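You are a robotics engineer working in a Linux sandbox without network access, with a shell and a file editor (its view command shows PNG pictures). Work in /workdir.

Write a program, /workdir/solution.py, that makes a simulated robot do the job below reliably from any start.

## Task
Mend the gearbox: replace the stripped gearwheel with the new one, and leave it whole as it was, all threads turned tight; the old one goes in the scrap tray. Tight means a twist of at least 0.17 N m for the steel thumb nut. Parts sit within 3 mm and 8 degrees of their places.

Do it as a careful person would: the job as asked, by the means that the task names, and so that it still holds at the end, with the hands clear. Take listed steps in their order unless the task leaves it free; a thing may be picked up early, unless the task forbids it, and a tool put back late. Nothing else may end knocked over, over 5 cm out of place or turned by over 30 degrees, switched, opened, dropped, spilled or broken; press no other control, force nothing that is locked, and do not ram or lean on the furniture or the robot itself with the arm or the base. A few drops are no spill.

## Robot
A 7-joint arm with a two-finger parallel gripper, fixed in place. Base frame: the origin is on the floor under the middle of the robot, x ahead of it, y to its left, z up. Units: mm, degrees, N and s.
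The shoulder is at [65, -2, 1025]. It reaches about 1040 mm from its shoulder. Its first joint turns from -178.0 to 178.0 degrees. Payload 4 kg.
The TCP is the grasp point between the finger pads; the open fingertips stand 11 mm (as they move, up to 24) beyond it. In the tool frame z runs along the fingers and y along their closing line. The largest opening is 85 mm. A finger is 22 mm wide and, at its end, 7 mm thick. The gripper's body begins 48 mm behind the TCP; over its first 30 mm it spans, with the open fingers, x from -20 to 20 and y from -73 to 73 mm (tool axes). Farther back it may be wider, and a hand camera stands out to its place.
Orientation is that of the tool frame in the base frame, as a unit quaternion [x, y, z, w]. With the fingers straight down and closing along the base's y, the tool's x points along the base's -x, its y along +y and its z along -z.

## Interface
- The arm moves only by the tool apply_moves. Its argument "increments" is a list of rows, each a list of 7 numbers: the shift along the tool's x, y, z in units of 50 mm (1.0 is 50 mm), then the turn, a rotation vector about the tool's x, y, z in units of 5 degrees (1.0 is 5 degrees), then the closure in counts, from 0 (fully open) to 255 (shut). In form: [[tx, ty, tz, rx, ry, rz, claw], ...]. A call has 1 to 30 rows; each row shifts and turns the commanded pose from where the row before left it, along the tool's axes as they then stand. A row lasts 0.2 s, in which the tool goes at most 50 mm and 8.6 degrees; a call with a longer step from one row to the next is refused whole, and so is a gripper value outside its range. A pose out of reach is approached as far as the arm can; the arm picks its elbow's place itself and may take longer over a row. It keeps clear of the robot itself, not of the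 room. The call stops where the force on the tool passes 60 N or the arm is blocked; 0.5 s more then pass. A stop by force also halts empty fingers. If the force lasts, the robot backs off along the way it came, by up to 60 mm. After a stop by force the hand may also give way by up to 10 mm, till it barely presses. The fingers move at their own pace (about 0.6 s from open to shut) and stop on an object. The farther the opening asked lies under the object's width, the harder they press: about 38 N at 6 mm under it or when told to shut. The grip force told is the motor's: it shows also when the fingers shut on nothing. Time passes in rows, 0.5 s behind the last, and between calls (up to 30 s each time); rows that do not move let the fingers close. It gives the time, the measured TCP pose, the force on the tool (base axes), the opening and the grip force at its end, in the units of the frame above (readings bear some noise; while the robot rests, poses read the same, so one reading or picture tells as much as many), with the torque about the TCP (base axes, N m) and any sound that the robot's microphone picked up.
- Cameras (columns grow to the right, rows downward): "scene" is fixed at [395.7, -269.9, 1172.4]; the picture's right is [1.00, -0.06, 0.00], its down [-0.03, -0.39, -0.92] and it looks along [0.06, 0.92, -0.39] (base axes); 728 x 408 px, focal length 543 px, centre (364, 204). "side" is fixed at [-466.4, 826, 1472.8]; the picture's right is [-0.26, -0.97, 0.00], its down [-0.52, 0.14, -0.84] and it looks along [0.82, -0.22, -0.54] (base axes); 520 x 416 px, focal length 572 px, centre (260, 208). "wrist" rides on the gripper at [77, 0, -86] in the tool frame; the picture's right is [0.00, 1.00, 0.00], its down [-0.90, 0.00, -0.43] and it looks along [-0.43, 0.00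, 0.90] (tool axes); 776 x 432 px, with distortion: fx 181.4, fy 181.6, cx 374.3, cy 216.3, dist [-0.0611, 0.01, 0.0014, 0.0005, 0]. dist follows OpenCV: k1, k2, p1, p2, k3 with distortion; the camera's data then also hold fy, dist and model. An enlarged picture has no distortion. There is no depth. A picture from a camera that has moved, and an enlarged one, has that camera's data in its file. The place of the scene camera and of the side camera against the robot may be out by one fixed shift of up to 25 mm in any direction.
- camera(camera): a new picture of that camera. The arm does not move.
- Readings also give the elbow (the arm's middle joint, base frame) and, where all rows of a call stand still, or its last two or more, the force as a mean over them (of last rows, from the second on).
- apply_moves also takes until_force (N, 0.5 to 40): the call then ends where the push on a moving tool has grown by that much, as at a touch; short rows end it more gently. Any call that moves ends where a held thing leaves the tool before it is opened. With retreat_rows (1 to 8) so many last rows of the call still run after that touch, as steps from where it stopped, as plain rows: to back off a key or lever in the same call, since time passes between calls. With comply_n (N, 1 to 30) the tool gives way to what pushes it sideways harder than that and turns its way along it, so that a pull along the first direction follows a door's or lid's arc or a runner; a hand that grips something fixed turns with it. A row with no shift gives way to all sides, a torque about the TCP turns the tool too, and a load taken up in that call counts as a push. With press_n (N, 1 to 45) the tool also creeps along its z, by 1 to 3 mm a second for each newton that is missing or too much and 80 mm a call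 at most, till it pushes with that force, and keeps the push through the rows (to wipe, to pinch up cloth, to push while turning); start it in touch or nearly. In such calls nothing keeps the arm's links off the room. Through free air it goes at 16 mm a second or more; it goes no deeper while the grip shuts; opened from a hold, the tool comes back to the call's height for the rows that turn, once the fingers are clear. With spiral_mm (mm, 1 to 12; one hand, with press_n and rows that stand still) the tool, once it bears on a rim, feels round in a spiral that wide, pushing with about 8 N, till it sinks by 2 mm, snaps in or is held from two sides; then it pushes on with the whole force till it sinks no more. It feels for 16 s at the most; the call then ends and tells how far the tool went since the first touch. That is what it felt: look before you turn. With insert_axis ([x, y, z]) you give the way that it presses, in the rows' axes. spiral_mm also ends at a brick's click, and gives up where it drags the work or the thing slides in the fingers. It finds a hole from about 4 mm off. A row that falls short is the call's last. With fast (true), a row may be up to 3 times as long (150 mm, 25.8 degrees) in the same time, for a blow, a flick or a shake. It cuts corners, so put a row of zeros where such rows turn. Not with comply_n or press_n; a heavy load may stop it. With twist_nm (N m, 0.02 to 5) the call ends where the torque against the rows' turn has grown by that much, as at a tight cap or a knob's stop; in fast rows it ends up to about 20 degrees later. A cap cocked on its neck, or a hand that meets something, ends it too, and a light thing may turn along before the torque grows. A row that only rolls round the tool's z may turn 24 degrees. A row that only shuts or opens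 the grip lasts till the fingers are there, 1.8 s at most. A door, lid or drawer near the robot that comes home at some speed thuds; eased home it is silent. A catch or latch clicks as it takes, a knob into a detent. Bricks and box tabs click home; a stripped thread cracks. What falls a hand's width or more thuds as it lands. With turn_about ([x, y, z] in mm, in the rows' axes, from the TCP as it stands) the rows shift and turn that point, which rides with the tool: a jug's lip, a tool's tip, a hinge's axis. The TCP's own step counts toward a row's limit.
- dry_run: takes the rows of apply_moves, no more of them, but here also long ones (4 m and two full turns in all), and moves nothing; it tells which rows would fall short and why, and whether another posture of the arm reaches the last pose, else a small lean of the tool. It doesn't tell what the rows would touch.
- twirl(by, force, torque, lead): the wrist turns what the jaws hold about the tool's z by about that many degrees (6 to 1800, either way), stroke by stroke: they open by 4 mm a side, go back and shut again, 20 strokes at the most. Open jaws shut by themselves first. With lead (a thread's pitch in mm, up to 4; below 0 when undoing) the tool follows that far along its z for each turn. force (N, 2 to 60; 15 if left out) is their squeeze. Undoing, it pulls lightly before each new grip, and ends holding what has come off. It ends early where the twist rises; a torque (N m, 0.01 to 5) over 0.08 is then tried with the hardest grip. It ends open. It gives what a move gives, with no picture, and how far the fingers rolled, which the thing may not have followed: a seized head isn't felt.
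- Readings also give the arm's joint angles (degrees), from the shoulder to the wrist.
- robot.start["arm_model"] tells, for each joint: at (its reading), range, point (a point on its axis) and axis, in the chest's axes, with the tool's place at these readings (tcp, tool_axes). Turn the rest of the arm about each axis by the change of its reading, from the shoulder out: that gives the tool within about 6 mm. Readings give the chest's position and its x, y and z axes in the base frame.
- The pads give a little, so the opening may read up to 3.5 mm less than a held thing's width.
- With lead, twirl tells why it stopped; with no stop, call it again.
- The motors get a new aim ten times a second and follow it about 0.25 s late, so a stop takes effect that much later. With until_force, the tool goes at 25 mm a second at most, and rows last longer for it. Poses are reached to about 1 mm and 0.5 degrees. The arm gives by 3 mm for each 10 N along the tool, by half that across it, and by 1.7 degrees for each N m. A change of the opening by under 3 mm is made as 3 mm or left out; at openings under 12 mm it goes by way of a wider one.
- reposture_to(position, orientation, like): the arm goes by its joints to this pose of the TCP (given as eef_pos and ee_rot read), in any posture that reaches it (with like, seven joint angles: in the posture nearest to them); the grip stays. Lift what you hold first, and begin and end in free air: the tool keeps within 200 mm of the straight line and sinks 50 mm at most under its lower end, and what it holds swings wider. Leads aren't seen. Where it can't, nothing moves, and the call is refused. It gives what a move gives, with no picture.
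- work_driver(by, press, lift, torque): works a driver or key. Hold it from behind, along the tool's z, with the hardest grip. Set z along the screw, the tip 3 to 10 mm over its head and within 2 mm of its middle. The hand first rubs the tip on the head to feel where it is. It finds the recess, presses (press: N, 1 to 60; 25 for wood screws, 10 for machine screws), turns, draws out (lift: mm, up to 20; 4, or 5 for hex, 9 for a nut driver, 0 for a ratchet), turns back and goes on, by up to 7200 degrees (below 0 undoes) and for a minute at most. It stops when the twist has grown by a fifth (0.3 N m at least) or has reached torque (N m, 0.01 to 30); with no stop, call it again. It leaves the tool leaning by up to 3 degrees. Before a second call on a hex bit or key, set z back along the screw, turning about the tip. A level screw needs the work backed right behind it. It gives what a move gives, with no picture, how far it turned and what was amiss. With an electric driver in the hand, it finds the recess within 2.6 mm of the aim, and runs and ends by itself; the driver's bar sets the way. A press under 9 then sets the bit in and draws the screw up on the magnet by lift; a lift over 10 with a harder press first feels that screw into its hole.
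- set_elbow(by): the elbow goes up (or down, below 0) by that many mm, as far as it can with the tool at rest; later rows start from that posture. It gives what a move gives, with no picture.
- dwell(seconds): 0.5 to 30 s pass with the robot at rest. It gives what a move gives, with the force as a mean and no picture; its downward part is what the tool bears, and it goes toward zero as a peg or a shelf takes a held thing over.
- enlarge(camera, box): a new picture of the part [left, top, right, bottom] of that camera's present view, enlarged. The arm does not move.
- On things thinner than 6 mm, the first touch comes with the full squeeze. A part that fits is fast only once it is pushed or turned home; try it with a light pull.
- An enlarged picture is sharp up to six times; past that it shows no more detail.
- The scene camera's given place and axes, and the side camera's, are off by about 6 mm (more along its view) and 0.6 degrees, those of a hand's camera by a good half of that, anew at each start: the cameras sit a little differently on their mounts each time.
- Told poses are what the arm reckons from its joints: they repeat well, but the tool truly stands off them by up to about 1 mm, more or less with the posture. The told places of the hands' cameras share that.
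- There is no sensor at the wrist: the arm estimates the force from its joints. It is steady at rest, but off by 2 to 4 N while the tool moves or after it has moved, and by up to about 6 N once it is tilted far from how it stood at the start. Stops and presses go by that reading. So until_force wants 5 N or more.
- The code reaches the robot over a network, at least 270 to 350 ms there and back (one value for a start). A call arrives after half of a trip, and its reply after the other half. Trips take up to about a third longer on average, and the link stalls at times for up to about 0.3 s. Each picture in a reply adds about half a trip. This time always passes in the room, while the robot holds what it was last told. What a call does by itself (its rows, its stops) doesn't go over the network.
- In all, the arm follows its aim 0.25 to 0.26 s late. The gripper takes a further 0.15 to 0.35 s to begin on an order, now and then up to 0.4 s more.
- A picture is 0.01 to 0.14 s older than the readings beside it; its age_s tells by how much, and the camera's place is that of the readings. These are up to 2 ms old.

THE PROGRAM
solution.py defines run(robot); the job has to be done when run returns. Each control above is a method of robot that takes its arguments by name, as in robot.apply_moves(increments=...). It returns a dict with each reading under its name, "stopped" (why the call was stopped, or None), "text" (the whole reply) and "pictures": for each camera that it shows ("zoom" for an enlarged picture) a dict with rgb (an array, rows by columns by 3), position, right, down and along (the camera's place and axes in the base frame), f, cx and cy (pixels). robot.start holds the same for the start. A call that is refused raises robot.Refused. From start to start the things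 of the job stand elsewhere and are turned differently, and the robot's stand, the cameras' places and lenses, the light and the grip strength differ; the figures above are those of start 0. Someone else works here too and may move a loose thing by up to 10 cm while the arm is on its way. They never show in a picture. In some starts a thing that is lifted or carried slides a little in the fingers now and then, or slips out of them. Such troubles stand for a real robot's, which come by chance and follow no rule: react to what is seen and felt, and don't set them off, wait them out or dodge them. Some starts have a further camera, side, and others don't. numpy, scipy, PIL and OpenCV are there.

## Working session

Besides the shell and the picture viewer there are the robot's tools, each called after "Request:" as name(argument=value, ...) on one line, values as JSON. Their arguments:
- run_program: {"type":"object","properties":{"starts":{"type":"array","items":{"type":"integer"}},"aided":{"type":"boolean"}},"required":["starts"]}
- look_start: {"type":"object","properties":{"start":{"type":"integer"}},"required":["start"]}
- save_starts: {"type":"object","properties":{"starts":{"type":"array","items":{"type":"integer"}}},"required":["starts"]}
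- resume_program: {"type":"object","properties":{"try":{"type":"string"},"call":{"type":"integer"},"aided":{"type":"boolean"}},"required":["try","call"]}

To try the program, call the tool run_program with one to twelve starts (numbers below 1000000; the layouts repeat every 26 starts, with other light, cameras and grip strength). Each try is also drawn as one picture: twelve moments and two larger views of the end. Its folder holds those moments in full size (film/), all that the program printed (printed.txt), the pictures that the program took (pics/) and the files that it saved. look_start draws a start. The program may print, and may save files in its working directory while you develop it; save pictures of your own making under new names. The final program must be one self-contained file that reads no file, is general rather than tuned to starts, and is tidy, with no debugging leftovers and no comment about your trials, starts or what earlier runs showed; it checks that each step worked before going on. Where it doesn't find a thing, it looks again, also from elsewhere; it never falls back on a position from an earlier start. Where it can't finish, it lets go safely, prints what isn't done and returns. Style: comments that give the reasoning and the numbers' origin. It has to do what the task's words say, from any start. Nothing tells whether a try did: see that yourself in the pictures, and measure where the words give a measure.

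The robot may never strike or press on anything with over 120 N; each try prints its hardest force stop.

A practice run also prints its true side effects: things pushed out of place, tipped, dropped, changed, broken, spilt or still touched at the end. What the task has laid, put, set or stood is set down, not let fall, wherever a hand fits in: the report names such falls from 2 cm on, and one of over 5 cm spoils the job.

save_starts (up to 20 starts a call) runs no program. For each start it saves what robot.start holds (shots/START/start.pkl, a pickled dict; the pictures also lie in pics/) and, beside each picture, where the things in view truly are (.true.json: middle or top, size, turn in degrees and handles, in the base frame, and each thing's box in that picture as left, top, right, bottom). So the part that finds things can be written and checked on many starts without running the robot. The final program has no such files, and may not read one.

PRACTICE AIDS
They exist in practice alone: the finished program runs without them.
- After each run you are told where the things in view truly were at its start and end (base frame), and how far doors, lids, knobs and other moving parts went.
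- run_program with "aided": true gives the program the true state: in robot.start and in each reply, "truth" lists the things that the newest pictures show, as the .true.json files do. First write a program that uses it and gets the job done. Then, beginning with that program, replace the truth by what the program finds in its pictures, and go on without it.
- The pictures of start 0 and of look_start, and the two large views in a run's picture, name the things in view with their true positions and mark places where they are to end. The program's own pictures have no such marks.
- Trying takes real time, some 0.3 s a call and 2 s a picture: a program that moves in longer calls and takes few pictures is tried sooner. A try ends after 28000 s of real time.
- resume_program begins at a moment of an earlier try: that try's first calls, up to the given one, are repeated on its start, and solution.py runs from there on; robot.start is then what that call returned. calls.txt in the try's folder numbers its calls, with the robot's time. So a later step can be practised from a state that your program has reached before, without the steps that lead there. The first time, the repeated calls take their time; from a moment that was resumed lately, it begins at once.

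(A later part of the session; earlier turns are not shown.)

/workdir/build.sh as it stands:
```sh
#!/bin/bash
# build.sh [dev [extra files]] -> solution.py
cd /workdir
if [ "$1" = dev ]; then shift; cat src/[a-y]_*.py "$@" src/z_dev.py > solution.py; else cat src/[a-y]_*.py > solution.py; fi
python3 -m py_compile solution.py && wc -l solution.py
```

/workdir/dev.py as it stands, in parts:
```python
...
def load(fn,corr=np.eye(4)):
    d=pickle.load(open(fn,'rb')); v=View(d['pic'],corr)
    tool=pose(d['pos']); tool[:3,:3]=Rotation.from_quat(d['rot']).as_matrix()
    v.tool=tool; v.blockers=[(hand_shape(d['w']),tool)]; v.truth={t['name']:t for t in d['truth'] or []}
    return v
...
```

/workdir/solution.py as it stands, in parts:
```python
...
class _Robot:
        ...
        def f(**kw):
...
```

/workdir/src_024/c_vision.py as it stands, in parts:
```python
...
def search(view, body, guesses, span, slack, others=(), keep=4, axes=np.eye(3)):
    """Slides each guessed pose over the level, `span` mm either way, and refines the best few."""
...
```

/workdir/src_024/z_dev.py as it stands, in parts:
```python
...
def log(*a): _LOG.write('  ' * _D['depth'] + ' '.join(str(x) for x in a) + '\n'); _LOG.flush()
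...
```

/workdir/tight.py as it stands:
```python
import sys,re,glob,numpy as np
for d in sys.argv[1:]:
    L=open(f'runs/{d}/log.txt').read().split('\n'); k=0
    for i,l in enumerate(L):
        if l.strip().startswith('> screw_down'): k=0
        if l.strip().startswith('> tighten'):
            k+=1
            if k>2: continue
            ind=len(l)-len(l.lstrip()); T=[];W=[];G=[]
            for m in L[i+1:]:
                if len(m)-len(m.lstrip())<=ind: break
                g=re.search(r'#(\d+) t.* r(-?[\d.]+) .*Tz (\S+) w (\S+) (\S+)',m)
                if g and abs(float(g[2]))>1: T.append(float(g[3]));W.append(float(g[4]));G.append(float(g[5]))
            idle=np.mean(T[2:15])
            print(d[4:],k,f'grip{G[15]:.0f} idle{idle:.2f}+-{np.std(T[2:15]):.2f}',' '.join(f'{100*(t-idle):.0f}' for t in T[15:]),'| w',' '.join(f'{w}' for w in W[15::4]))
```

Request:
run_program(starts=[55,52,46,42], aided=true)

```text
start 55: the program ran to its end; ended at 959 s after 444 calls; force stops 0; side effects: none; picture: runs/025_start55/film.png
truly, at the start (base frame, mm): drive pinion middle [464.0, 538.0, 778.0], turned -45.0 degrees; gearwheel middle [581.0, 334.0, 750.0], turned -145.0 degrees; output gear middle [524.0, 478.0, 778.0], turned -45.0 degrees; gear bridge middle [494.0, 508.0, 790.0], turned -45.0 degrees; crank wheel middle [464.0, 538.0, 812.0], turned -45.0 degrees; steel thumb nut middle [426.0, 575.0, 796.0], turned -45.0 degrees; steel thumb nut middle [561.0, 441.0, 796.0], turned -45.0 degrees; stripped gearwheel middle [495.0, 509.0, 762.0], turned -45.0 degrees; scrap top [282.0, 659.0, 744.0], turned -61.0 degrees; gearbox base middle [494.0, 508.0, 769.0], turned -45.0 degrees
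truly, at the end (base frame, mm): drive pinion middle [462.0, 538.0, 778.0], turned -46.0 degrees; gearwheel middle [581.0, 334.0, 750.0], turned -145.0 degrees; output gear middle [521.0, 476.0, 778.0], turned -46.0 degrees; gear bridge middle [492.0, 507.0, 790.0], turned -46.0 degrees; crank wheel middle [387.0, 462.0, 760.0], turned -45.0 degrees; steel thumb nut middle [426.0, 576.0, 796.0], turned 28.0 degrees; steel thumb nut middle [557.0, 438.0, 796.0], turned 113.0 degrees; stripped gearwheel middle [493.0, 508.0, 762.0], turned -46.0 degrees; scrap top [282.0, 659.0, 744.0], turned -61.0 degrees; gearbox base middle [492.0, 507.0, 769.0], turned -46.0 degrees; scrap tray middle [282.0, 659.0, 754.0], turned -61.0 degrees; gearbox leaflet middle [690.0, 728.0, 873.0], turned -53.0 degrees
thumb nut at the crank end: the fingers stand 16 mm apart, not 23; trying again
The gearbox is mended.

start 52: the program ran to its end; ended at 860 s after 357 calls; force stops 0; side effects: none; picture: runs/025_start52/film.png
truly, at the start (base frame, mm): drive pinion middle [499.0, 502.0, 778.0], turned -45.0 degrees; gearwheel middle [631.0, 233.0, 750.0], turned -46.0 degrees; output gear middle [559.0, 442.0, 778.0], turned -45.0 degrees; gear bridge middle [529.0, 472.0, 790.0], turned -45.0 degrees; crank wheel middle [499.0, 502.0, 812.0], turned -45.0 degrees; steel thumb nut middle [462.0, 540.0, 796.0], turned -45.0 degrees; steel thumb nut middle [596.0, 405.0, 796.0], turned -45.0 degrees; stripped gearwheel middle [530.0, 474.0, 762.0], turned -45.0 degrees; scrap top [347.0, 672.0, 744.0], turned -24.0 degrees; gearbox base middle [529.0, 472.0, 769.0], turned -45.0 degrees; scrap tray middle [347.0, 672.0, 754.0], turned -24.0 degrees
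truly, at the end (base frame, mm): drive pinion middle [499.0, 502.0, 778.0], turned -45.0 degrees; gearwheel middle [631.0, 233.0, 750.0], turned -46.0 degrees; output gear middle [559.0, 442.0, 778.0], turned -45.0 degrees; gear bridge middle [528.0, 472.0, 790.0], turned -45.0 degrees; crank wheel middle [422.0, 425.0, 760.0], turned -44.0 degrees; steel thumb nut middle [462.0, 539.0, 796.0], turned -58.0 degrees; steel thumb nut middle [596.0, 405.0, 796.0], turned 152.0 degrees; stripped gearwheel middle [530.0, 474.0, 762.0], turned -45.0 degrees; scrap top [347.0, 672.0, 744.0], turned -24.0 degrees; gearbox base middle [529.0, 472.0, 769.0], turned -45.0 degrees; scrap tray middle [347.0, 672.0, 754.0], turned -24.0 degrees; gearbox leaflet middle [695.0, 758.0, 873.0], turned -63.0 degrees
The gearbox is mended.

start 46: the program ran to its end; ended at 801 s after 352 calls; force stops 0; side effects: none; picture: runs/025_start46/film.png
truly, at the start (base frame, mm): drive pinion middle [357.0, 432.0, 778.0], turned -45.0 degrees; gearwheel middle [488.0, 229.0, 750.0], turned 14.0 degrees; output gear middle [418.0, 372.0, 778.0], turned -45.0 degrees; gear bridge middle [387.0, 402.0, 790.0], turned -45.0 degrees; crank wheel middle [357.0, 432.0, 812.0], turned -45.0 degrees; steel thumb nut middle [320.0, 469.0, 796.0], turned -45.0 degrees; steel thumb nut middle [455.0, 334.0, 796.0], turned -45.0 degrees; stripped gearwheel middle [389.0, 403.0, 762.0], turned -45.0 degrees; scrap top [214.0, 540.0, 744.0], turned -66.0 degrees; gearbox base middle [387.0, 402.0, 769.0], turned -45.0 degrees; scrap tray middle [214.0, 540.0, 754.0], turned -66.0 degrees
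truly, at the end (base frame, mm): drive pinion middle [357.0, 432.0, 778.0], turned -46.0 degrees; gearwheel middle [488.0, 229.0, 750.0], turned 14.0 degrees; output gear middle [417.0, 372.0, 778.0], turned -45.0 degrees; gear bridge middle [387.0, 402.0, 790.0], turned -45.0 degrees; crank wheel middle [281.0, 355.0, 760.0], turned -44.0 degrees; steel thumb nut middle [320.0, 470.0, 796.0], turned -91.0 degrees; steel thumb nut middle [453.0, 334.0, 796.0], turned 151.0 degrees; stripped gearwheel middle [388.0, 403.0, 762.0], turned -45.0 degrees; scrap top [214.0, 540.0, 744.0], turned -66.0 degrees; gearbox base middle [387.0, 402.0, 769.0], turned -45.0 degrees; scrap tray middle [214.0, 540.0, 754.0], turned -66.0 degrees; gearbox leaflet middle [526.0, 678.0, 873.0], turned -42.0 degrees
The gearbox is mended.

start 42: the program ran to its end; ended at 817 s after 362 calls; force stops 0; side effects: none; picture: runs/025_start42/film.png
truly, at the start (base frame, mm): drive pinion middle [428.0, 502.0, 778.0], turned -45.0 degrees; gearwheel middle [549.0, 279.0, 750.0], turned 98.0 degrees; output gear middle [488.0, 442.0, 778.0], turned -45.0 degrees; gear bridge middle [458.0, 472.0, 790.0], turned -45.0 degrees; crank wheel middle [428.0, 502.0, 812.0], turned -45.0 degrees; steel thumb nut middle [391.0, 540.0, 796.0], turned -45.0 degrees; steel thumb nut middle [525.0, 405.0, 796.0], turned -45.0 degrees; stripped gearwheel middle [460.0, 474.0, 762.0], turned -45.0 degrees; scrap top [290.0, 637.0, 744.0], turned -55.0 degrees; gearbox base middle [458.0, 472.0, 769.0], turned -45.0 degrees; scrap tray middle [290.0, 637.0, 754.0], turned -55.0 degrees
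truly, at the end (base frame, mm): drive pinion middle [428.0, 503.0, 778.0], turned -46.0 degrees; gearwheel middle [549.0, 279.0, 750.0], turned 98.0 degrees; output gear middle [487.0, 442.0, 778.0], turned -46.0 degrees; gear bridge middle [457.0, 472.0, 790.0], turned -45.0 degrees; crank wheel middle [352.0, 426.0, 760.0], turned -43.0 degrees; steel thumb nut middle [391.0, 540.0, 796.0], turned -66.0 degrees; steel thumb nut middle [524.0, 404.0, 796.0], turned 114.0 degrees; stripped gearwheel middle [459.0, 474.0, 762.0], turned -46.0 degrees; scrap top [290.0, 637.0, 744.0], turned -55.0 degrees; gearbox base middle [457.0, 472.0, 769.0], turned -46.0 degrees; scrap tray middle [290.0, 637.0, 754.0], turned -55.0 degrees; gearbox leaflet middle [671.0, 632.0, 873.0], turned -36.0 degrees
The gearbox is mended.
```

```bash
cd /workdir; python3 tight.py $(cd runs; ls -d 025*) | cut -c1-240; python3 - <<'EOF'
import re,glob
for d in sorted(glob.glob('/workdir/runs/025_start*')):
    L=open(d+'/log.txt').read().split('\n'); sk=None
    for i,l in enumerate(L):
        if 'SKEW' in l: sk=l.strip()
        if l.strip().startswith('> screw_down'):
            ind=len(l)-len(l.lstrip()); out=[]
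            for m in L[i+1:]:
                if len(m)-len(m.lstrip())<=ind: break
                if '< tighten' in m: out.append(m.strip()[2:])
                g=re.search(r'#(\d+) t.* r(-?[\d.]+) (.*)pos .* w (\S+)',m)
                if g and 'twist' in g[3]: out.append(f"{float(g[2]):.0f}{'!' if 'stopped in' in m else ''}:{g[4]}")
            print(d[-2:],sk,' '.join(out))
EOF
```

```text
start42 1 grip47 idle-0.10+-0.04 11 12 1 1 6 5 18 16 31 40 37 32 | w 24.0 23.3 23.3
start42 1 grip46 idle-0.10+-0.03 27 25 19 13 10 7 4 11 18 28 26 38 39 42 | w 24.0 23.5 23.3 23.5
start46 1 grip42 idle-0.01+-0.03 31 34 39 31 30 22 | w 24.0 23.5
start46 1 grip42 idle-0.09+-0.03 24 18 20 13 11 22 26 32 41 34 36 | w 23.5 23.1 23.1
start52 1 grip36 idle-0.04+-0.05 17 15 26 18 13 6 -3 11 9 21 40 30 44 32 | w 24.1 23.7 23.1 23.1
start52 1 grip36 idle-0.06+-0.05 21 34 31 32 35 32 | w 23.7 23.7
start55 1 grip37 idle0.11+-0.04 10 6 5 3 4 -7 -7 2 10 8 15 4 20 19 21 6 1 -3 -11 -11 -9 -21 -18 -7 6 11 8 13 12 11 5 19 13 14 5 -1 7 2 -6 -19 -7 13 23 27 17 | w 24.0 23.6 23.2 23.6 24.0 23.6 23.2 23.6 24.0 23.6 23.2 23.6
start55 2 grip37 idle0.02+-0.05 25 23 12 11 10 4 15 19 25 30 30 34 26 21 | w 24.0 23.6 23.2 23.6
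start55 1 grip37 idle-0.03+-0.05 13 2 3 9 13 17 28 28 33 32 36 | w 23.6 23.2 23.6
42 SKEW -11 241:24.0 300:24.0 300:24.0 300:24.0 300:24.0 300:24.0 300:24.0 28:24.0 20:24.0 20:24.0 20:24.0 20:24.0 20:23.5 20:23.3 20:24.0 tighten True
42 SKEW 11 48:24.0 300:24.0 300:24.0 300:24.0 300:24.0 300:23.5 300:23.5 222:23.5 20:23.5 20:23.5 20:23.5 18:23.5 20:23.5 20:23.3 20:24.0 tighten True
46 SKEW 15 245:24.0 300:24.0 300:23.5 300:23.5 300:23.5 300:23.5 300:23.1 24:23.1 20:23.1 20:23.1 20:23.1 20:23.1 20:24.0 tighten True
46 SKEW -11 40:24.0 300:24.0 300:23.5 300:23.5 300:23.1 300:23.1 300:23.1 229:23.1 20:23.1 20:23.1 20:23.1 11:23.1 20:23.1 20:23.1 20:24.0 tighten True
52 SKEW 11 250:24.1 300:24.1 300:24.1 300:24.1 300:24.1 300:24.1 300:24.1 20:24.1 20:24.1 20:24.1 20:24.1 20:24.1 20:24.1 20:23.7 20:23.7 20:24.1 tighten True
52 SKEW 15 52:24.1 300:24.1 300:24.1 300:24.1 300:23.7 300:23.7 300:23.1 217:23.1 20:23.1 20:23.1 20:23.1 20:23.1 20:23.1 20:23.7 tighten True
55 SKEW 15 241:24.0 300:24.0 300:24.0 300:24.0 300:24.0 300:24.0 300:24.0 28:24.0 20:24.0 20:24.0 20:24.0 20:24.0 20:23.6 20:23.6 20:23.6 20:24.0 tighten False 20:23.6 20:24.0 tighten True
55 SKEW -11 42:24.0 300:23.6 300:23.6 300:23.2 300:23.2 300:23.2 300:23.2 228:23.2 20:23.2 20:23.2 20:23.2 12:23.2 20:23.2 20:23.2 20:24.0 tighten True
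```

```bash
cd /workdir; ./build.sh; grep -c "DEV TAIL\|SKEW" solution.py; awk 'length>120{print NR": "length}' solution.py; rm -rf src_026; cp -r src src_026; md5sum solution.py
```

```text
1676 solution.py
0
e69ef7c76a1308f319d095435c4b6719  solution.py
```

Request:
run_program(starts=[65,66,67,68,69,70,71,72,73,74,75,76])

```text
start 65: the program ran to its end; ended at 1185 s after 528 calls; force stops 0; side effects: none; picture: runs/026_start65/film.png
truly, at the start (base frame, mm): drive pinion middle [499.0, 361.0, 778.0], turned -45.0 degrees; gearwheel middle [719.0, 53.0, 750.0], turned 135.0 degrees; output gear middle [559.0, 301.0, 778.0], turned -45.0 degrees; gear bridge middle [529.0, 331.0, 790.0], turned -45.0 degrees; crank wheel middle [499.0, 361.0, 812.0], turned -45.0 degrees; steel thumb nut middle [462.0, 398.0, 796.0], turned -45.0 degrees; steel thumb nut middle [596.0, 264.0, 796.0], turned -45.0 degrees; stripped gearwheel middle [530.0, 332.0, 762.0], turned -45.0 degrees; scrap top [287.0, 498.0, 744.0], turned -29.0 degrees; gearbox base middle [529.0, 331.0, 769.0], turned -45.0 degrees
truly, at the end (base frame, mm): drive pinion middle [499.0, 361.0, 778.0], turned -45.0 degrees; gearwheel middle [528.0, 331.0, 762.0], turned 135.0 degrees; output gear middle [558.0, 300.0, 778.0], turned -45.0 degrees; gear bridge middle [528.0, 331.0, 790.0], turned -45.0 degrees; crank wheel middle [499.0, 361.0, 812.0], turned -44.0 degrees; steel thumb nut middle [462.0, 398.0, 796.0], turned -57.0 degrees; steel thumb nut middle [595.0, 263.0, 796.0], turned 121.0 degrees; stripped gearwheel middle [283.0, 491.0, 754.0], turned -45.0 degrees; scrap top [287.0, 498.0, 744.0], turned -29.0 degrees; scrap tray middle [287.0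, 498.0, 754.0], turned -29.0 degrees; roller cheek middle [125.0, 607.0, 750.0], turned -32.0 degrees; gearbox base middle [528.0, 330.0, 769.0], turned -45.0 degrees; gearbox leaflet middle [700.0, 539.0, 873.0], turned -55.0 degrees
The gearbox is mended.

start 66: the program ran to its end; ended at 1199 s after 539 calls; force stops 0; side effects: none; picture: runs/026_start66/film.png
truly, at the start (base frame, mm): drive pinion middle [464.0, 467.0, 778.0], turned -45.0 degrees; gearwheel middle [613.0, 240.0, 750.0], turned -73.0 degrees; output gear middle [524.0, 407.0, 778.0], turned -45.0 degrees; gear bridge middle [494.0, 437.0, 790.0], turned -45.0 degrees; crank wheel middle [464.0, 467.0, 812.0], turned -45.0 degrees; steel thumb nut middle [426.0, 504.0, 796.0], turned -45.0 degrees; steel thumb nut middle [561.0, 370.0, 796.0], turned -45.0 degrees; stripped gearwheel middle [495.0, 439.0, 762.0], turned -45.0 degrees; scrap top [276.0, 633.0, 744.0], turned -35.0 degrees; gearbox base middle [494.0, 437.0, 769.0], turned -45.0 degrees
truly, at the end (base frame, mm): drive pinion middle [462.0, 466.0, 778.0], turned -45.0 degrees; gearwheel middle [493.0, 437.0, 762.0], turned -45.0 degrees; output gear middle [523.0, 407.0, 778.0], turned -45.0 degrees; gear bridge middle [492.0, 436.0, 790.0], turned -44.0 degrees; crank wheel middle [463.0, 467.0, 812.0], turned -45.0 degrees; steel thumb nut middle [425.0, 503.0, 796.0], turned -64.0 degrees; steel thumb nut middle [560.0, 370.0, 796.0], turned 116.0 degrees; stripped gearwheel middle [276.0, 625.0, 754.0], turned -45.0 degrees; scrap top [276.0, 633.0, 744.0], turned -35.0 degrees; scrap tray middle [276.0, 633.0, 754.0], turned -35.0 degrees; roller cheek middle [90.0, 713.0, 750.0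], turned -32.0 degrees; gearbox base middle [493.0, 437.0, 769.0], turned -45.0 degrees; gearbox leaflet middle [662.0, 659.0, 873.0], turned -57.0 degrees; yellow t-shirt middle [320.0, 994.0, 775.0], its own corners (two of the hem, then the upper outer ends) [[295.0, 934.0, 741.0], [298.0, 1003.0, 741.0], [403.0, 1061.0, 741.0], [365.0, 983.0, 741.0]], the middle of its top edge [347.0, 990.0, 817.0], 17% lying open
The gearbox is mended.

start 67: the program ran to its end; ended at 1252 s after 545 calls; force stops 0; side effects: none; picture: runs/026_start67/film.png
truly, at the start (base frame, mm): drive pinion middle [428.0, 573.0, 778.0], turned -45.0 degrees; gearwheel middle [626.0, 370.0, 750.0], turned 140.0 degrees; output gear middle [488.0, 513.0, 778.0], turned -45.0 degrees; gear bridge middle [458.0, 543.0, 790.0], turned -45.0 degrees; crank wheel middle [428.0, 573.0, 812.0], turned -45.0 degrees; steel thumb nut middle [391.0, 610.0, 796.0], turned -45.0 degrees; steel thumb nut middle [525.0, 476.0, 796.0], turned -45.0 degrees; stripped gearwheel middle [460.0, 545.0, 762.0], turned -45.0 degrees; scrap top [245.0, 736.0, 744.0], turned -53.0 degrees; gearbox base middle [458.0, 543.0, 769.0], turned -45.0 degrees
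truly, at the end (base frame, mm): drive pinion middle [428.0, 573.0, 778.0], turned -45.0 degrees; gearwheel middle [458.0, 543.0, 762.0], turned 135.0 degrees; output gear middle [488.0, 513.0, 778.0], turned -45.0 degrees; gear bridge middle [458.0, 543.0, 790.0], turned -45.0 degrees; crank wheel middle [428.0, 573.0, 812.0], turned -43.0 degrees; steel thumb nut middle [391.0, 610.0, 796.0], turned -64.0 degrees; steel thumb nut middle [525.0, 475.0, 796.0], turned 116.0 degrees; stripped gearwheel middle [244.0, 725.0, 754.0], turned -45.0 degrees; scrap top [245.0, 736.0, 744.0], turned -53.0 degrees; scrap tray middle [245.0, 736.0, 754.0], turned -53.0 degrees; roller cheek middle [55.0, 819.0, 750.0], turned -32.0 degrees; gearbox base middle [458.0, 543.0, 769.0], turned -45.0 degrees
The gearbox is mended.

start 68: the program ran to its end; ended at 1184 s after 540 calls; force stops 0; side effects: none; picture: runs/026_start68/film.png
truly, at the start (base frame, mm): drive pinion middle [428.0, 502.0, 778.0], turned -45.0 degrees; gearwheel middle [549.0, 279.0, 750.0], turned 98.0 degrees; output gear middle [488.0, 442.0, 778.0], turned -45.0 degrees; gear bridge middle [458.0, 472.0, 790.0], turned -45.0 degrees; crank wheel middle [428.0, 502.0, 812.0], turned -45.0 degrees; steel thumb nut middle [391.0, 540.0, 796.0], turned -45.0 degrees; steel thumb nut middle [525.0, 405.0, 796.0], turned -45.0 degrees; stripped gearwheel middle [460.0, 474.0, 762.0], turned -45.0 degrees; scrap top [290.0, 637.0, 744.0], turned -55.0 degrees
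truly, at the end (base frame, mm): drive pinion middle [428.0, 504.0, 778.0], turned -45.0 degrees; gearwheel middle [458.0, 474.0, 762.0], turned 135.0 degrees; output gear middle [488.0, 443.0, 778.0], turned -46.0 degrees; gear bridge middle [458.0, 474.0, 790.0], turned -46.0 degrees; crank wheel middle [428.0, 504.0, 812.0], turned -45.0 degrees; steel thumb nut middle [391.0, 541.0, 796.0], turned -62.0 degrees; steel thumb nut middle [525.0, 406.0, 796.0], turned 115.0 degrees; stripped gearwheel middle [287.0, 629.0, 754.0], turned -45.0 degrees; scrap top [290.0, 637.0, 744.0], turned -55.0 degrees; scrap tray middle [290.0, 637.0, 754.0], turned -55.0 degrees; gearbox base middle [458.0, 473.0, 769.0], turned -45.0 degrees; roller cheek middle [55.0, 748.0, 750.0], turned -32.0 degrees; gearbox leaflet middle [671.0, 632.0, 873.0], turned -36.0 degrees
truly, parts that move: drum vacuum switch turns from -7 (shut) to 7 (open) degrees: -7 at the start, -7 to -7 on the way, -7 at the end
The gearbox is mended.

start 69: the program ran to its end; ended at 1203 s after 552 calls; force stops 0; side effects: none; picture: runs/026_start69/film.png
truly, at the start (base frame, mm): drive pinion middle [428.0, 502.0, 778.0], turned -45.0 degrees; gearwheel middle [552.0, 223.0, 750.0], turned -36.0 degrees; output gear middle [488.0, 442.0, 778.0], turned -45.0 degrees; gear bridge middle [458.0, 472.0, 790.0], turned -45.0 degrees; crank wheel middle [428.0, 502.0, 812.0], turned -45.0 degrees; steel thumb nut middle [391.0, 540.0, 796.0], turned -45.0 degrees; steel thumb nut middle [525.0, 405.0, 796.0], turned -45.0 degrees; stripped gearwheel middle [460.0, 474.0, 762.0], turned -45.0 degrees; scrap top [246.0, 704.0, 744.0], turned -53.0 degrees; gearbox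 base middle [458.0, 472.0, 769.0], turned -45.0 degrees
truly, at the end (base frame, mm): drive pinion middle [428.0, 503.0, 778.0], turned -45.0 degrees; gearwheel middle [458.0, 472.0, 762.0], turned -45.0 degrees; output gear middle [488.0, 442.0, 778.0], turned -45.0 degrees; gear bridge middle [458.0, 472.0, 790.0], turned -45.0 degrees; crank wheel middle [428.0, 503.0, 812.0], turned -44.0 degrees; steel thumb nut middle [391.0, 540.0, 796.0], turned -91.0 degrees; steel thumb nut middle [525.0, 405.0, 796.0], turned 120.0 degrees; stripped gearwheel middle [245.0, 696.0, 754.0], turned -45.0 degrees; scrap top [246.0, 704.0, 744.0], turned -53.0 degrees; scrap tray middle [246.0, 704.0, 754.0], turned -53.0 degrees; roller cheek middle [55.0, 748.0, 750.0], turned -32.0 degrees; gearbox base middle [458.0, 472.0, 769.0], turned -45.0 degrees
The gearbox is mended.

start 70: the program ran to its end; ended at 1364 s after 622 calls; force stops 0; side effects: none; picture: runs/026_start70/film.png
truly, at the start (base frame, mm): drive pinion middle [428.0, 432.0, 778.0], turned -45.0 degrees; gearwheel middle [640.0, 230.0, 750.0], turned 7.0 degrees; output gear middle [488.0, 372.0, 778.0], turned -45.0 degrees; gear bridge middle [458.0, 402.0, 790.0], turned -45.0 degrees; crank wheel middle [428.0, 432.0, 812.0], turned -45.0 degrees; steel thumb nut middle [391.0, 469.0, 796.0], turned -45.0 degrees; steel thumb nut middle [525.0, 334.0, 796.0], turned -45.0 degrees; stripped gearwheel middle [460.0, 403.0, 762.0], turned -45.0 degrees; scrap top [256.0, 508.0, 744.0], turned -31.0 degrees; gearbox base middle [458.0, 402.0, 769.0], turned -45.0 degrees; scrap tray middle [256.0, 508.0, 754.0], turned -31.0 degrees
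truly, at the end (base frame, mm): drive pinion middle [426.0, 431.0, 778.0], turned -44.0 degrees; gearwheel middle [457.0, 401.0, 762.0], turned 136.0 degrees; output gear middle [487.0, 371.0, 778.0], turned -44.0 degrees; gear bridge middle [457.0, 402.0, 790.0], turned -44.0 degrees; crank wheel middle [426.0, 431.0, 812.0], turned -44.0 degrees; steel thumb nut middle [389.0, 468.0, 796.0], turned -30.0 degrees; steel thumb nut middle [524.0, 335.0, 796.0], turned 120.0 degrees; stripped gearwheel middle [255.0, 500.0, 754.0], turned -45.0 degrees; scrap top [256.0, 508.0, 744.0], turned -31.0 degrees; scrap tray middle [256.0, 508.0, 754.0], turned -31.0 degrees; gearbox base middle [457.0, 401.0, 769.0], turned -45.0 degrees; roller cheek middle [55.0, 677.0, 750.0], turned -32.0 degrees
thumb nut at the crank end: it slipped out of the fingers; trying again
The gearbox is mended.

start 71: the program ran to its end; ended at 1293 s after 586 calls; force stops 0; side effects: none; picture: runs/026_start71/film.png
truly, at the start (base frame, mm): drive pinion middle [534.0, 467.0, 778.0], turned -45.0 degrees; gearwheel middle [751.0, 251.0, 750.0], turned 87.0 degrees; output gear middle [594.0, 407.0, 778.0], turned -45.0 degrees; gear bridge middle [564.0, 437.0, 790.0], turned -45.0 degrees; crank wheel middle [534.0, 467.0, 812.0], turned -45.0 degrees; steel thumb nut middle [497.0, 504.0, 796.0], turned -45.0 degrees; steel thumb nut middle [631.0, 370.0, 796.0], turned -45.0 degrees; stripped gearwheel middle [566.0, 439.0, 762.0], turned -45.0 degrees; scrap top [332.0, 560.0, 744.0], turned -14.0 degrees; gearbox base middle [564.0, 437.0, 769.0], turned -45.0 degrees; scrap tray middle [332.0, 560.0, 754.0], turned -14.0 degrees
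truly, at the end (base frame, mm): drive pinion middle [534.0, 467.0, 778.0], turned -45.0 degrees; gearwheel middle [564.0, 437.0, 762.0], turned -44.0 degrees; output gear middle [594.0, 406.0, 778.0], turned -45.0 degrees; gear bridge middle [564.0, 436.0, 790.0], turned -45.0 degrees; crank wheel middle [534.0, 467.0, 812.0], turned -45.0 degrees; steel thumb nut middle [497.0, 504.0, 796.0], turned -62.0 degrees; steel thumb nut middle [631.0, 370.0, 796.0], turned 152.0 degrees; stripped gearwheel middle [329.0, 553.0, 754.0], turned -45.0 degrees; scrap top [332.0, 560.0, 744.0], turned -14.0 degrees; scrap tray middle [332.0, 560.0, 754.0], turned -14.0 degrees; roller cheek middle [161.0, 713.0, 750.0], turned -32.0 degrees; gearbox base middle [564.0, 437.0, 769.0], turned -45.0 degrees
spacer: it does not come off by itself; trying again
spacer: it does not come off by itself; trying again
spacer: it does not come off by itself; trying again
new gearwheel: the fingers stand 21 mm apart, not 28; trying again
The gearbox is mended.

start 72: the program ran to its end; ended at 1193 s after 551 calls; force stops 0; side effects: none; picture: runs/026_start72/film.png
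truly, at the start (base frame, mm): drive pinion middle [357.0, 432.0, 778.0], turned -45.0 degrees; gearwheel middle [488.0, 229.0, 750.0], turned 14.0 degrees; output gear middle [418.0, 372.0, 778.0], turned -45.0 degrees; gear bridge middle [387.0, 402.0, 790.0], turned -45.0 degrees; crank wheel middle [357.0, 432.0, 812.0], turned -45.0 degrees; steel thumb nut middle [320.0, 469.0, 796.0], turned -45.0 degrees; steel thumb nut middle [455.0, 334.0, 796.0], turned -45.0 degrees; stripped gearwheel middle [389.0, 403.0, 762.0], turned -45.0 degrees; scrap top [214.0, 540.0, 744.0], turned -66.0 degrees; gearbox base middle [387.0, 402.0, 769.0], turned -45.0 degrees
truly, at the end (base frame, mm): drive pinion middle [357.0, 432.0, 778.0], turned -45.0 degrees; gearwheel middle [387.0, 402.0, 762.0], turned 135.0 degrees; output gear middle [417.0, 372.0, 778.0], turned -46.0 degrees; gear bridge middle [387.0, 401.0, 790.0], turned -45.0 degrees; crank wheel middle [357.0, 432.0, 812.0], turned -43.0 degrees; steel thumb nut middle [321.0, 470.0, 796.0], turned -88.0 degrees; steel thumb nut middle [454.0, 334.0, 796.0], turned 121.0 degrees; stripped gearwheel middle [213.0, 533.0, 754.0], turned -45.0 degrees; scrap top [214.0, 540.0, 744.0], turned -66.0 degrees; scrap tray middle [214.0, 540.0, 754.0], turned -66.0 degrees; gearbox base middle [387.0, 402.0, 769.0], turned -46.0 degrees; roller cheek middle [-16.0, 677.0, 750.0], turned -32.0 degrees; gearbox leaflet middle [526.0, 678.0, 873.0], turned -42.0 degrees
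The gearbox is mended.

start 73: the program ran to its end; ended at 1236 s after 546 calls; force stops 0; side effects: none; picture: runs/026_start73/film.png
truly, at the start (base frame, mm): drive pinion middle [499.0, 502.0, 778.0], turned -45.0 degrees; gearwheel middle [622.0, 259.0, 750.0], turned 143.0 degrees; output gear middle [559.0, 442.0, 778.0], turned -45.0 degrees; gear bridge middle [529.0, 472.0, 790.0], turned -45.0 degrees; crank wheel middle [499.0, 502.0, 812.0], turned -45.0 degrees; steel thumb nut middle [462.0, 540.0, 796.0], turned -45.0 degrees; steel thumb nut middle [596.0, 405.0, 796.0], turned -45.0 degrees; stripped gearwheel middle [530.0, 474.0, 762.0], turned -45.0 degrees; scrap top [395.0, 610.0, 744.0], turned -123.0 degrees; roller cheek middle [125.0, 748.0, 750.0], turned -32.0 degrees
truly, at the end (base frame, mm): drive pinion middle [499.0, 502.0, 778.0], turned -45.0 degrees; gearwheel middle [529.0, 472.0, 762.0], turned 135.0 degrees; output gear middle [559.0, 442.0, 778.0], turned -45.0 degrees; gear bridge middle [529.0, 472.0, 790.0], turned -45.0 degrees; crank wheel middle [499.0, 502.0, 812.0], turned -44.0 degrees; steel thumb nut middle [462.0, 539.0, 796.0], turned -89.0 degrees; steel thumb nut middle [595.0, 404.0, 796.0], turned 148.0 degrees; stripped gearwheel middle [391.0, 603.0, 754.0], turned -45.0 degrees; scrap top [395.0, 610.0, 744.0], turned -123.0 degrees; scrap tray middle [395.0, 610.0, 754.0], turned -123.0 degrees; gearbox base middle [528.0, 472.0, 769.0], turned -45.0 degrees; gearbox leaflet middle [667.0, 719.0, 873.0], turned -32.0 degrees; roller cheek middle [125.0, 748.0, 750.0], turned -32.0 degrees
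The gearbox is mended.

start 74: the program ran to its end; ended at 1193 s after 534 calls; force stops 0; side effects: none; picture: runs/026_start74/film.png
truly, at the start (base frame, mm): drive pinion middle [357.0, 502.0, 778.0], turned -45.0 degrees; gearwheel middle [634.0, 256.0, 750.0], turned 158.0 degrees; output gear middle [418.0, 442.0, 778.0], turned -45.0 degrees; gear bridge middle [387.0, 472.0, 790.0], turned -45.0 degrees; crank wheel middle [357.0, 502.0, 812.0], turned -45.0 degrees; steel thumb nut middle [320.0, 540.0, 796.0], turned -45.0 degrees; steel thumb nut middle [455.0, 405.0, 796.0], turned -45.0 degrees; stripped gearwheel middle [389.0, 474.0, 762.0], turned -45.0 degrees; scrap top [141.0, 611.0, 744.0], turned -20.0 degrees; gearbox base middle [387.0, 472.0, 769.0], turned -45.0 degrees
truly, at the end (base frame, mm): drive pinion middle [357.0, 502.0, 778.0], turned -44.0 degrees; gearwheel middle [387.0, 471.0, 762.0], turned 135.0 degrees; output gear middle [417.0, 442.0, 778.0], turned -45.0 degrees; gear bridge middle [386.0, 471.0, 790.0], turned -45.0 degrees; crank wheel middle [356.0, 501.0, 812.0], turned -43.0 degrees; steel thumb nut middle [319.0, 539.0, 796.0], turned -88.0 degrees; steel thumb nut middle [454.0, 404.0, 796.0], turned 120.0 degrees; stripped gearwheel middle [141.0, 604.0, 754.0], turned -45.0 degrees; scrap top [141.0, 611.0, 744.0], turned -20.0 degrees; scrap tray middle [141.0, 611.0, 754.0], turned -20.0 degrees; roller cheek middle [-16.0, 748.0, 750.0], turned -32.0 degrees; gearbox base middle [387.0, 471.0, 769.0], turned -45.0 degrees; gearbox leaflet middle [523.0, 749.0, 873.0], turned -42.0 degrees
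The gearbox is mended.

start 75: the program ran to its end; ended at 1303 s after 570 calls; force stops 0; side effects: none; picture: runs/026_start75/film.png
truly, at the start (base frame, mm): drive pinion middle [464.0, 467.0, 778.0], turned -45.0 degrees; gearwheel middle [689.0, 212.0, 750.0], turned -117.0 degrees; output gear middle [524.0, 407.0, 778.0], turned -45.0 degrees; gear bridge middle [494.0, 437.0, 790.0], turned -45.0 degrees; crank wheel middle [464.0, 467.0, 812.0], turned -45.0 degrees; steel thumb nut middle [426.0, 504.0, 796.0], turned -45.0 degrees; steel thumb nut middle [561.0, 370.0, 796.0], turned -45.0 degrees; stripped gearwheel middle [495.0, 439.0, 762.0], turned -45.0 degrees; scrap top [274.0, 554.0, 744.0], turned -43.0 degrees; scrap tray middle [274.0, 554.0, 754.0], turned -43.0 degrees
truly, at the end (base frame, mm): drive pinion middle [464.0, 467.0, 778.0], turned -45.0 degrees; gearwheel middle [494.0, 436.0, 762.0], turned -45.0 degrees; output gear middle [523.0, 406.0, 778.0], turned -45.0 degrees; gear bridge middle [494.0, 437.0, 790.0], turned -45.0 degrees; crank wheel middle [463.0, 467.0, 812.0], turned -45.0 degrees; steel thumb nut middle [427.0, 504.0, 796.0], turned 58.0 degrees; steel thumb nut middle [560.0, 369.0, 796.0], turned 146.0 degrees; stripped gearwheel middle [272.0, 547.0, 754.0], turned -45.0 degrees; scrap top [274.0, 554.0, 744.0], turned -43.0 degrees; scrap tray middle [274.0, 554.0, 754.0], turned -43.0 degrees; roller cheek middle [90.0, 713.0, 750.0], turned -32.0 degrees; gearbox base middle [493.0, 436.0, 769.0], turned -45.0 degrees; gearbox leaflet middle [616.0, 672.0, 873.0], turned -44.0 degrees
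thumb nut at the crank end: it slipped out of the fingers; trying again
The gearbox is mended.

start 76: the program ran to its end; ended at 1220 s after 598 calls; force stops 0; side effects: none; picture: runs/026_start76/film.png
truly, at the start (base frame, mm): drive pinion middle [464.0, 396.0, 778.0], turned -45.0 degrees; gearwheel middle [594.0, 190.0, 750.0], turned 5.0 degrees; shaft spacer middle [494.0, 366.0, 778.0], turned -45.0 degrees; output gear middle [524.0, 336.0, 778.0], turned -45.0 degrees; gear bridge middle [494.0, 366.0, 790.0], turned -45.0 degrees; crank wheel middle [464.0, 396.0, 812.0], turned -45.0 degrees; steel thumb nut middle [426.0, 433.0, 796.0], turned -45.0 degrees; steel thumb nut middle [561.0, 299.0, 796.0], turned -45.0 degrees; stripped gearwheel middle [495.0, 368.0, 762.0], turned -45.0 degrees; scrap top [284.0, 473.0, 744.0], turned -46.0 degrees; gearbox base middle [494.0, 366.0, 769.0], turned -45.0 degrees; scrap tray middle [284.0, 473.0, 754.0], turned -46.0 degrees
truly, at the end (base frame, mm): drive pinion middle [462.0, 397.0, 778.0], turned -45.0 degrees; gearwheel middle [491.0, 366.0, 762.0], turned 135.0 degrees; output gear middle [521.0, 336.0, 778.0], turned -45.0 degrees; gear bridge middle [491.0, 366.0, 790.0], turned -45.0 degrees; crank wheel middle [462.0, 397.0, 812.0], turned -43.0 degrees; steel thumb nut middle [425.0, 434.0, 796.0], turned -91.0 degrees; steel thumb nut middle [558.0, 298.0, 796.0], turned 150.0 degrees; stripped gearwheel middle [280.0, 466.0, 754.0], turned -45.0 degrees; scrap top [284.0, 473.0, 744.0], turned -46.0 degrees; scrap tray middle [284.0, 473.0, 754.0], turned -46.0 degrees; gearbox base middle [491.0, 366.0, 769.0], turned -46.0 degrees; roller cheek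 middle [90.0, 642.0, 750.0], turned -32.0 degrees; gearbox leaflet middle [697.0, 528.0, 873.0], turned -46.0 degrees
The gearbox is mended.
```

```bash
cd /workdir; md5sum solution.py runs/026_start70/solution.py
python3 - <<'EOF'
import glob,json,cv2,numpy as np
tiles=[]
for d in sorted(glob.glob('/workdir/runs/026_start*')):
    fs=sorted(glob.glob(d+'/pics/*_zoom.png'))
    z=[json.load(open(f[:-4]+'.json'))['position'][2] for f in fs]
    pick=None
    for i in range(len(fs)-1):
        if z[i]<1020<z[i+1]:
            im=cv2.imread(fs[i]); h=cv2.cvtColor(im,cv2.COLOR_BGR2HSV)
            blue=((h[...,0]>100)&(h[...,0]<125)&(h[...,1]>95)).mean(); green=((h[...,0]>45)&(h[...,0]<90)&(h[...,1]>70)).mean()
            if blue<0.1 and green>0.01: pick=im
    t=cv2.resize(pick,(200,220)); cv2.putText(t,d[-2:],(4,20),0,0.7,(0,255,255),2); tiles.append(t)
cv2.imwrite('/tmp/m.png',np.vstack([np.hstack(tiles[:6]),np.hstack(tiles[6:])]))
EOF
```

```text
e69ef7c76a1308f319d095435c4b6719  solution.py
e69ef7c76a1308f319d095435c4b6719  runs/026_start70/solution.py
```

View /tmp/m.png

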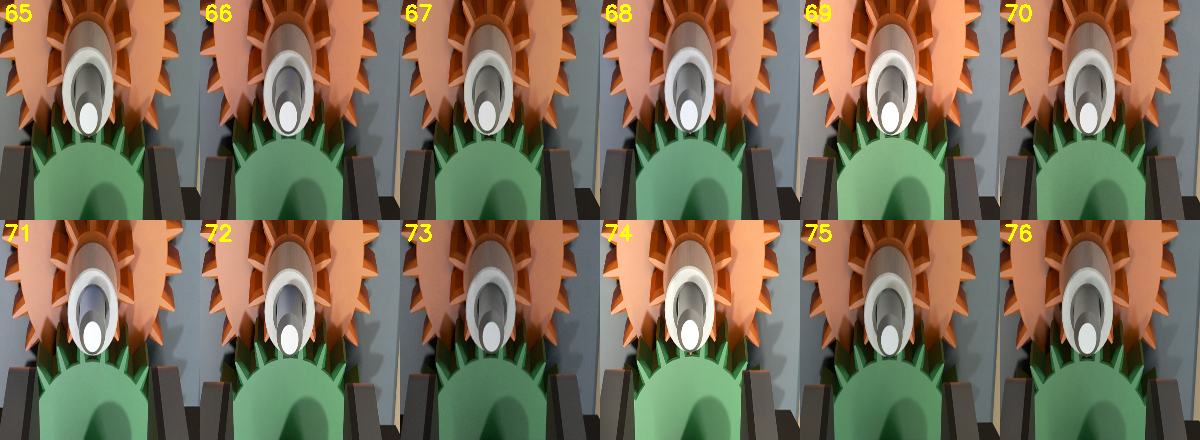

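View /workdir/runs/026_start70/film.png

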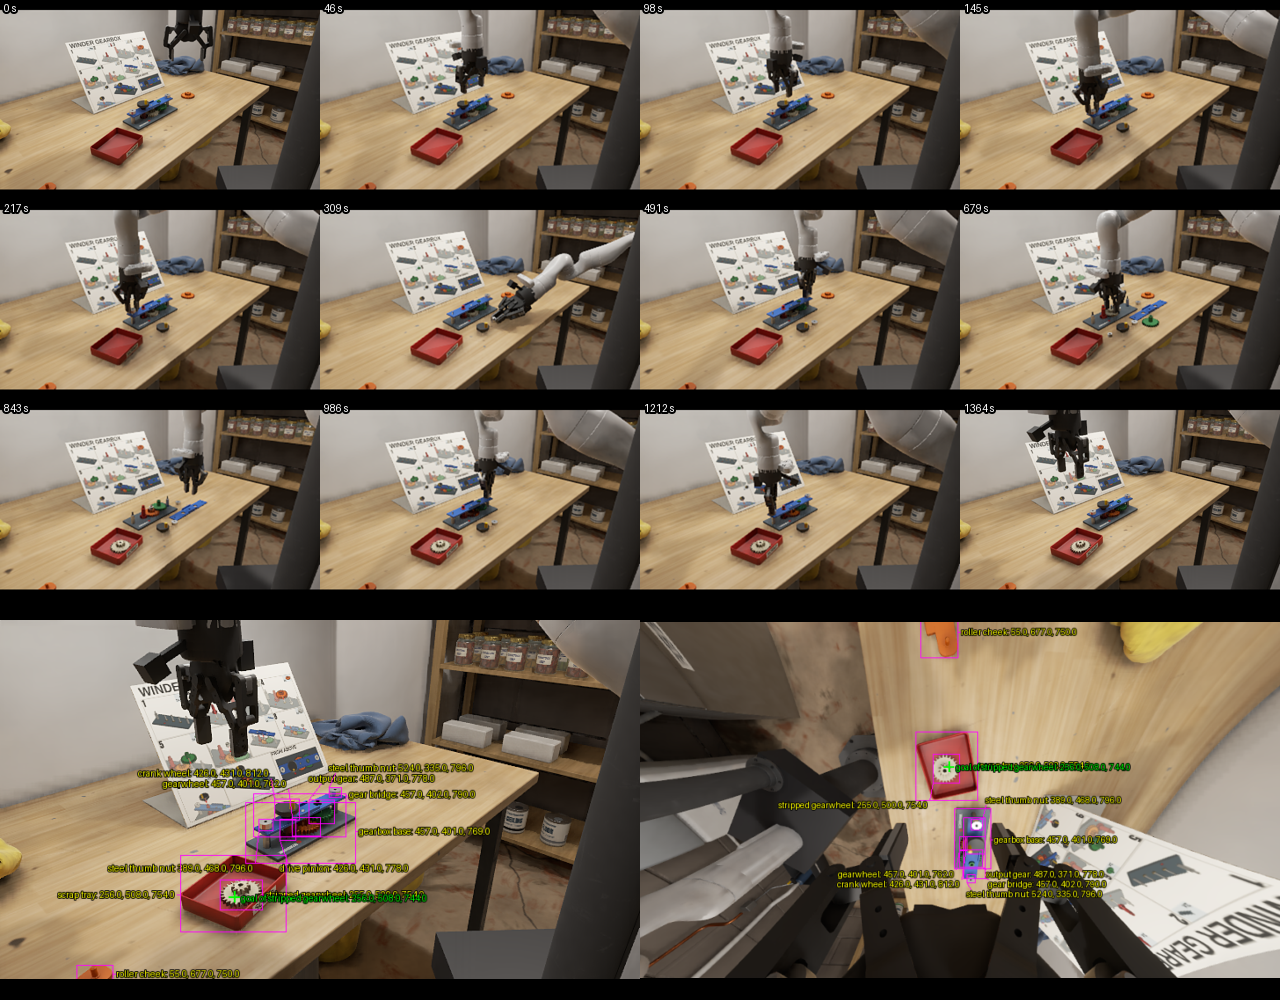

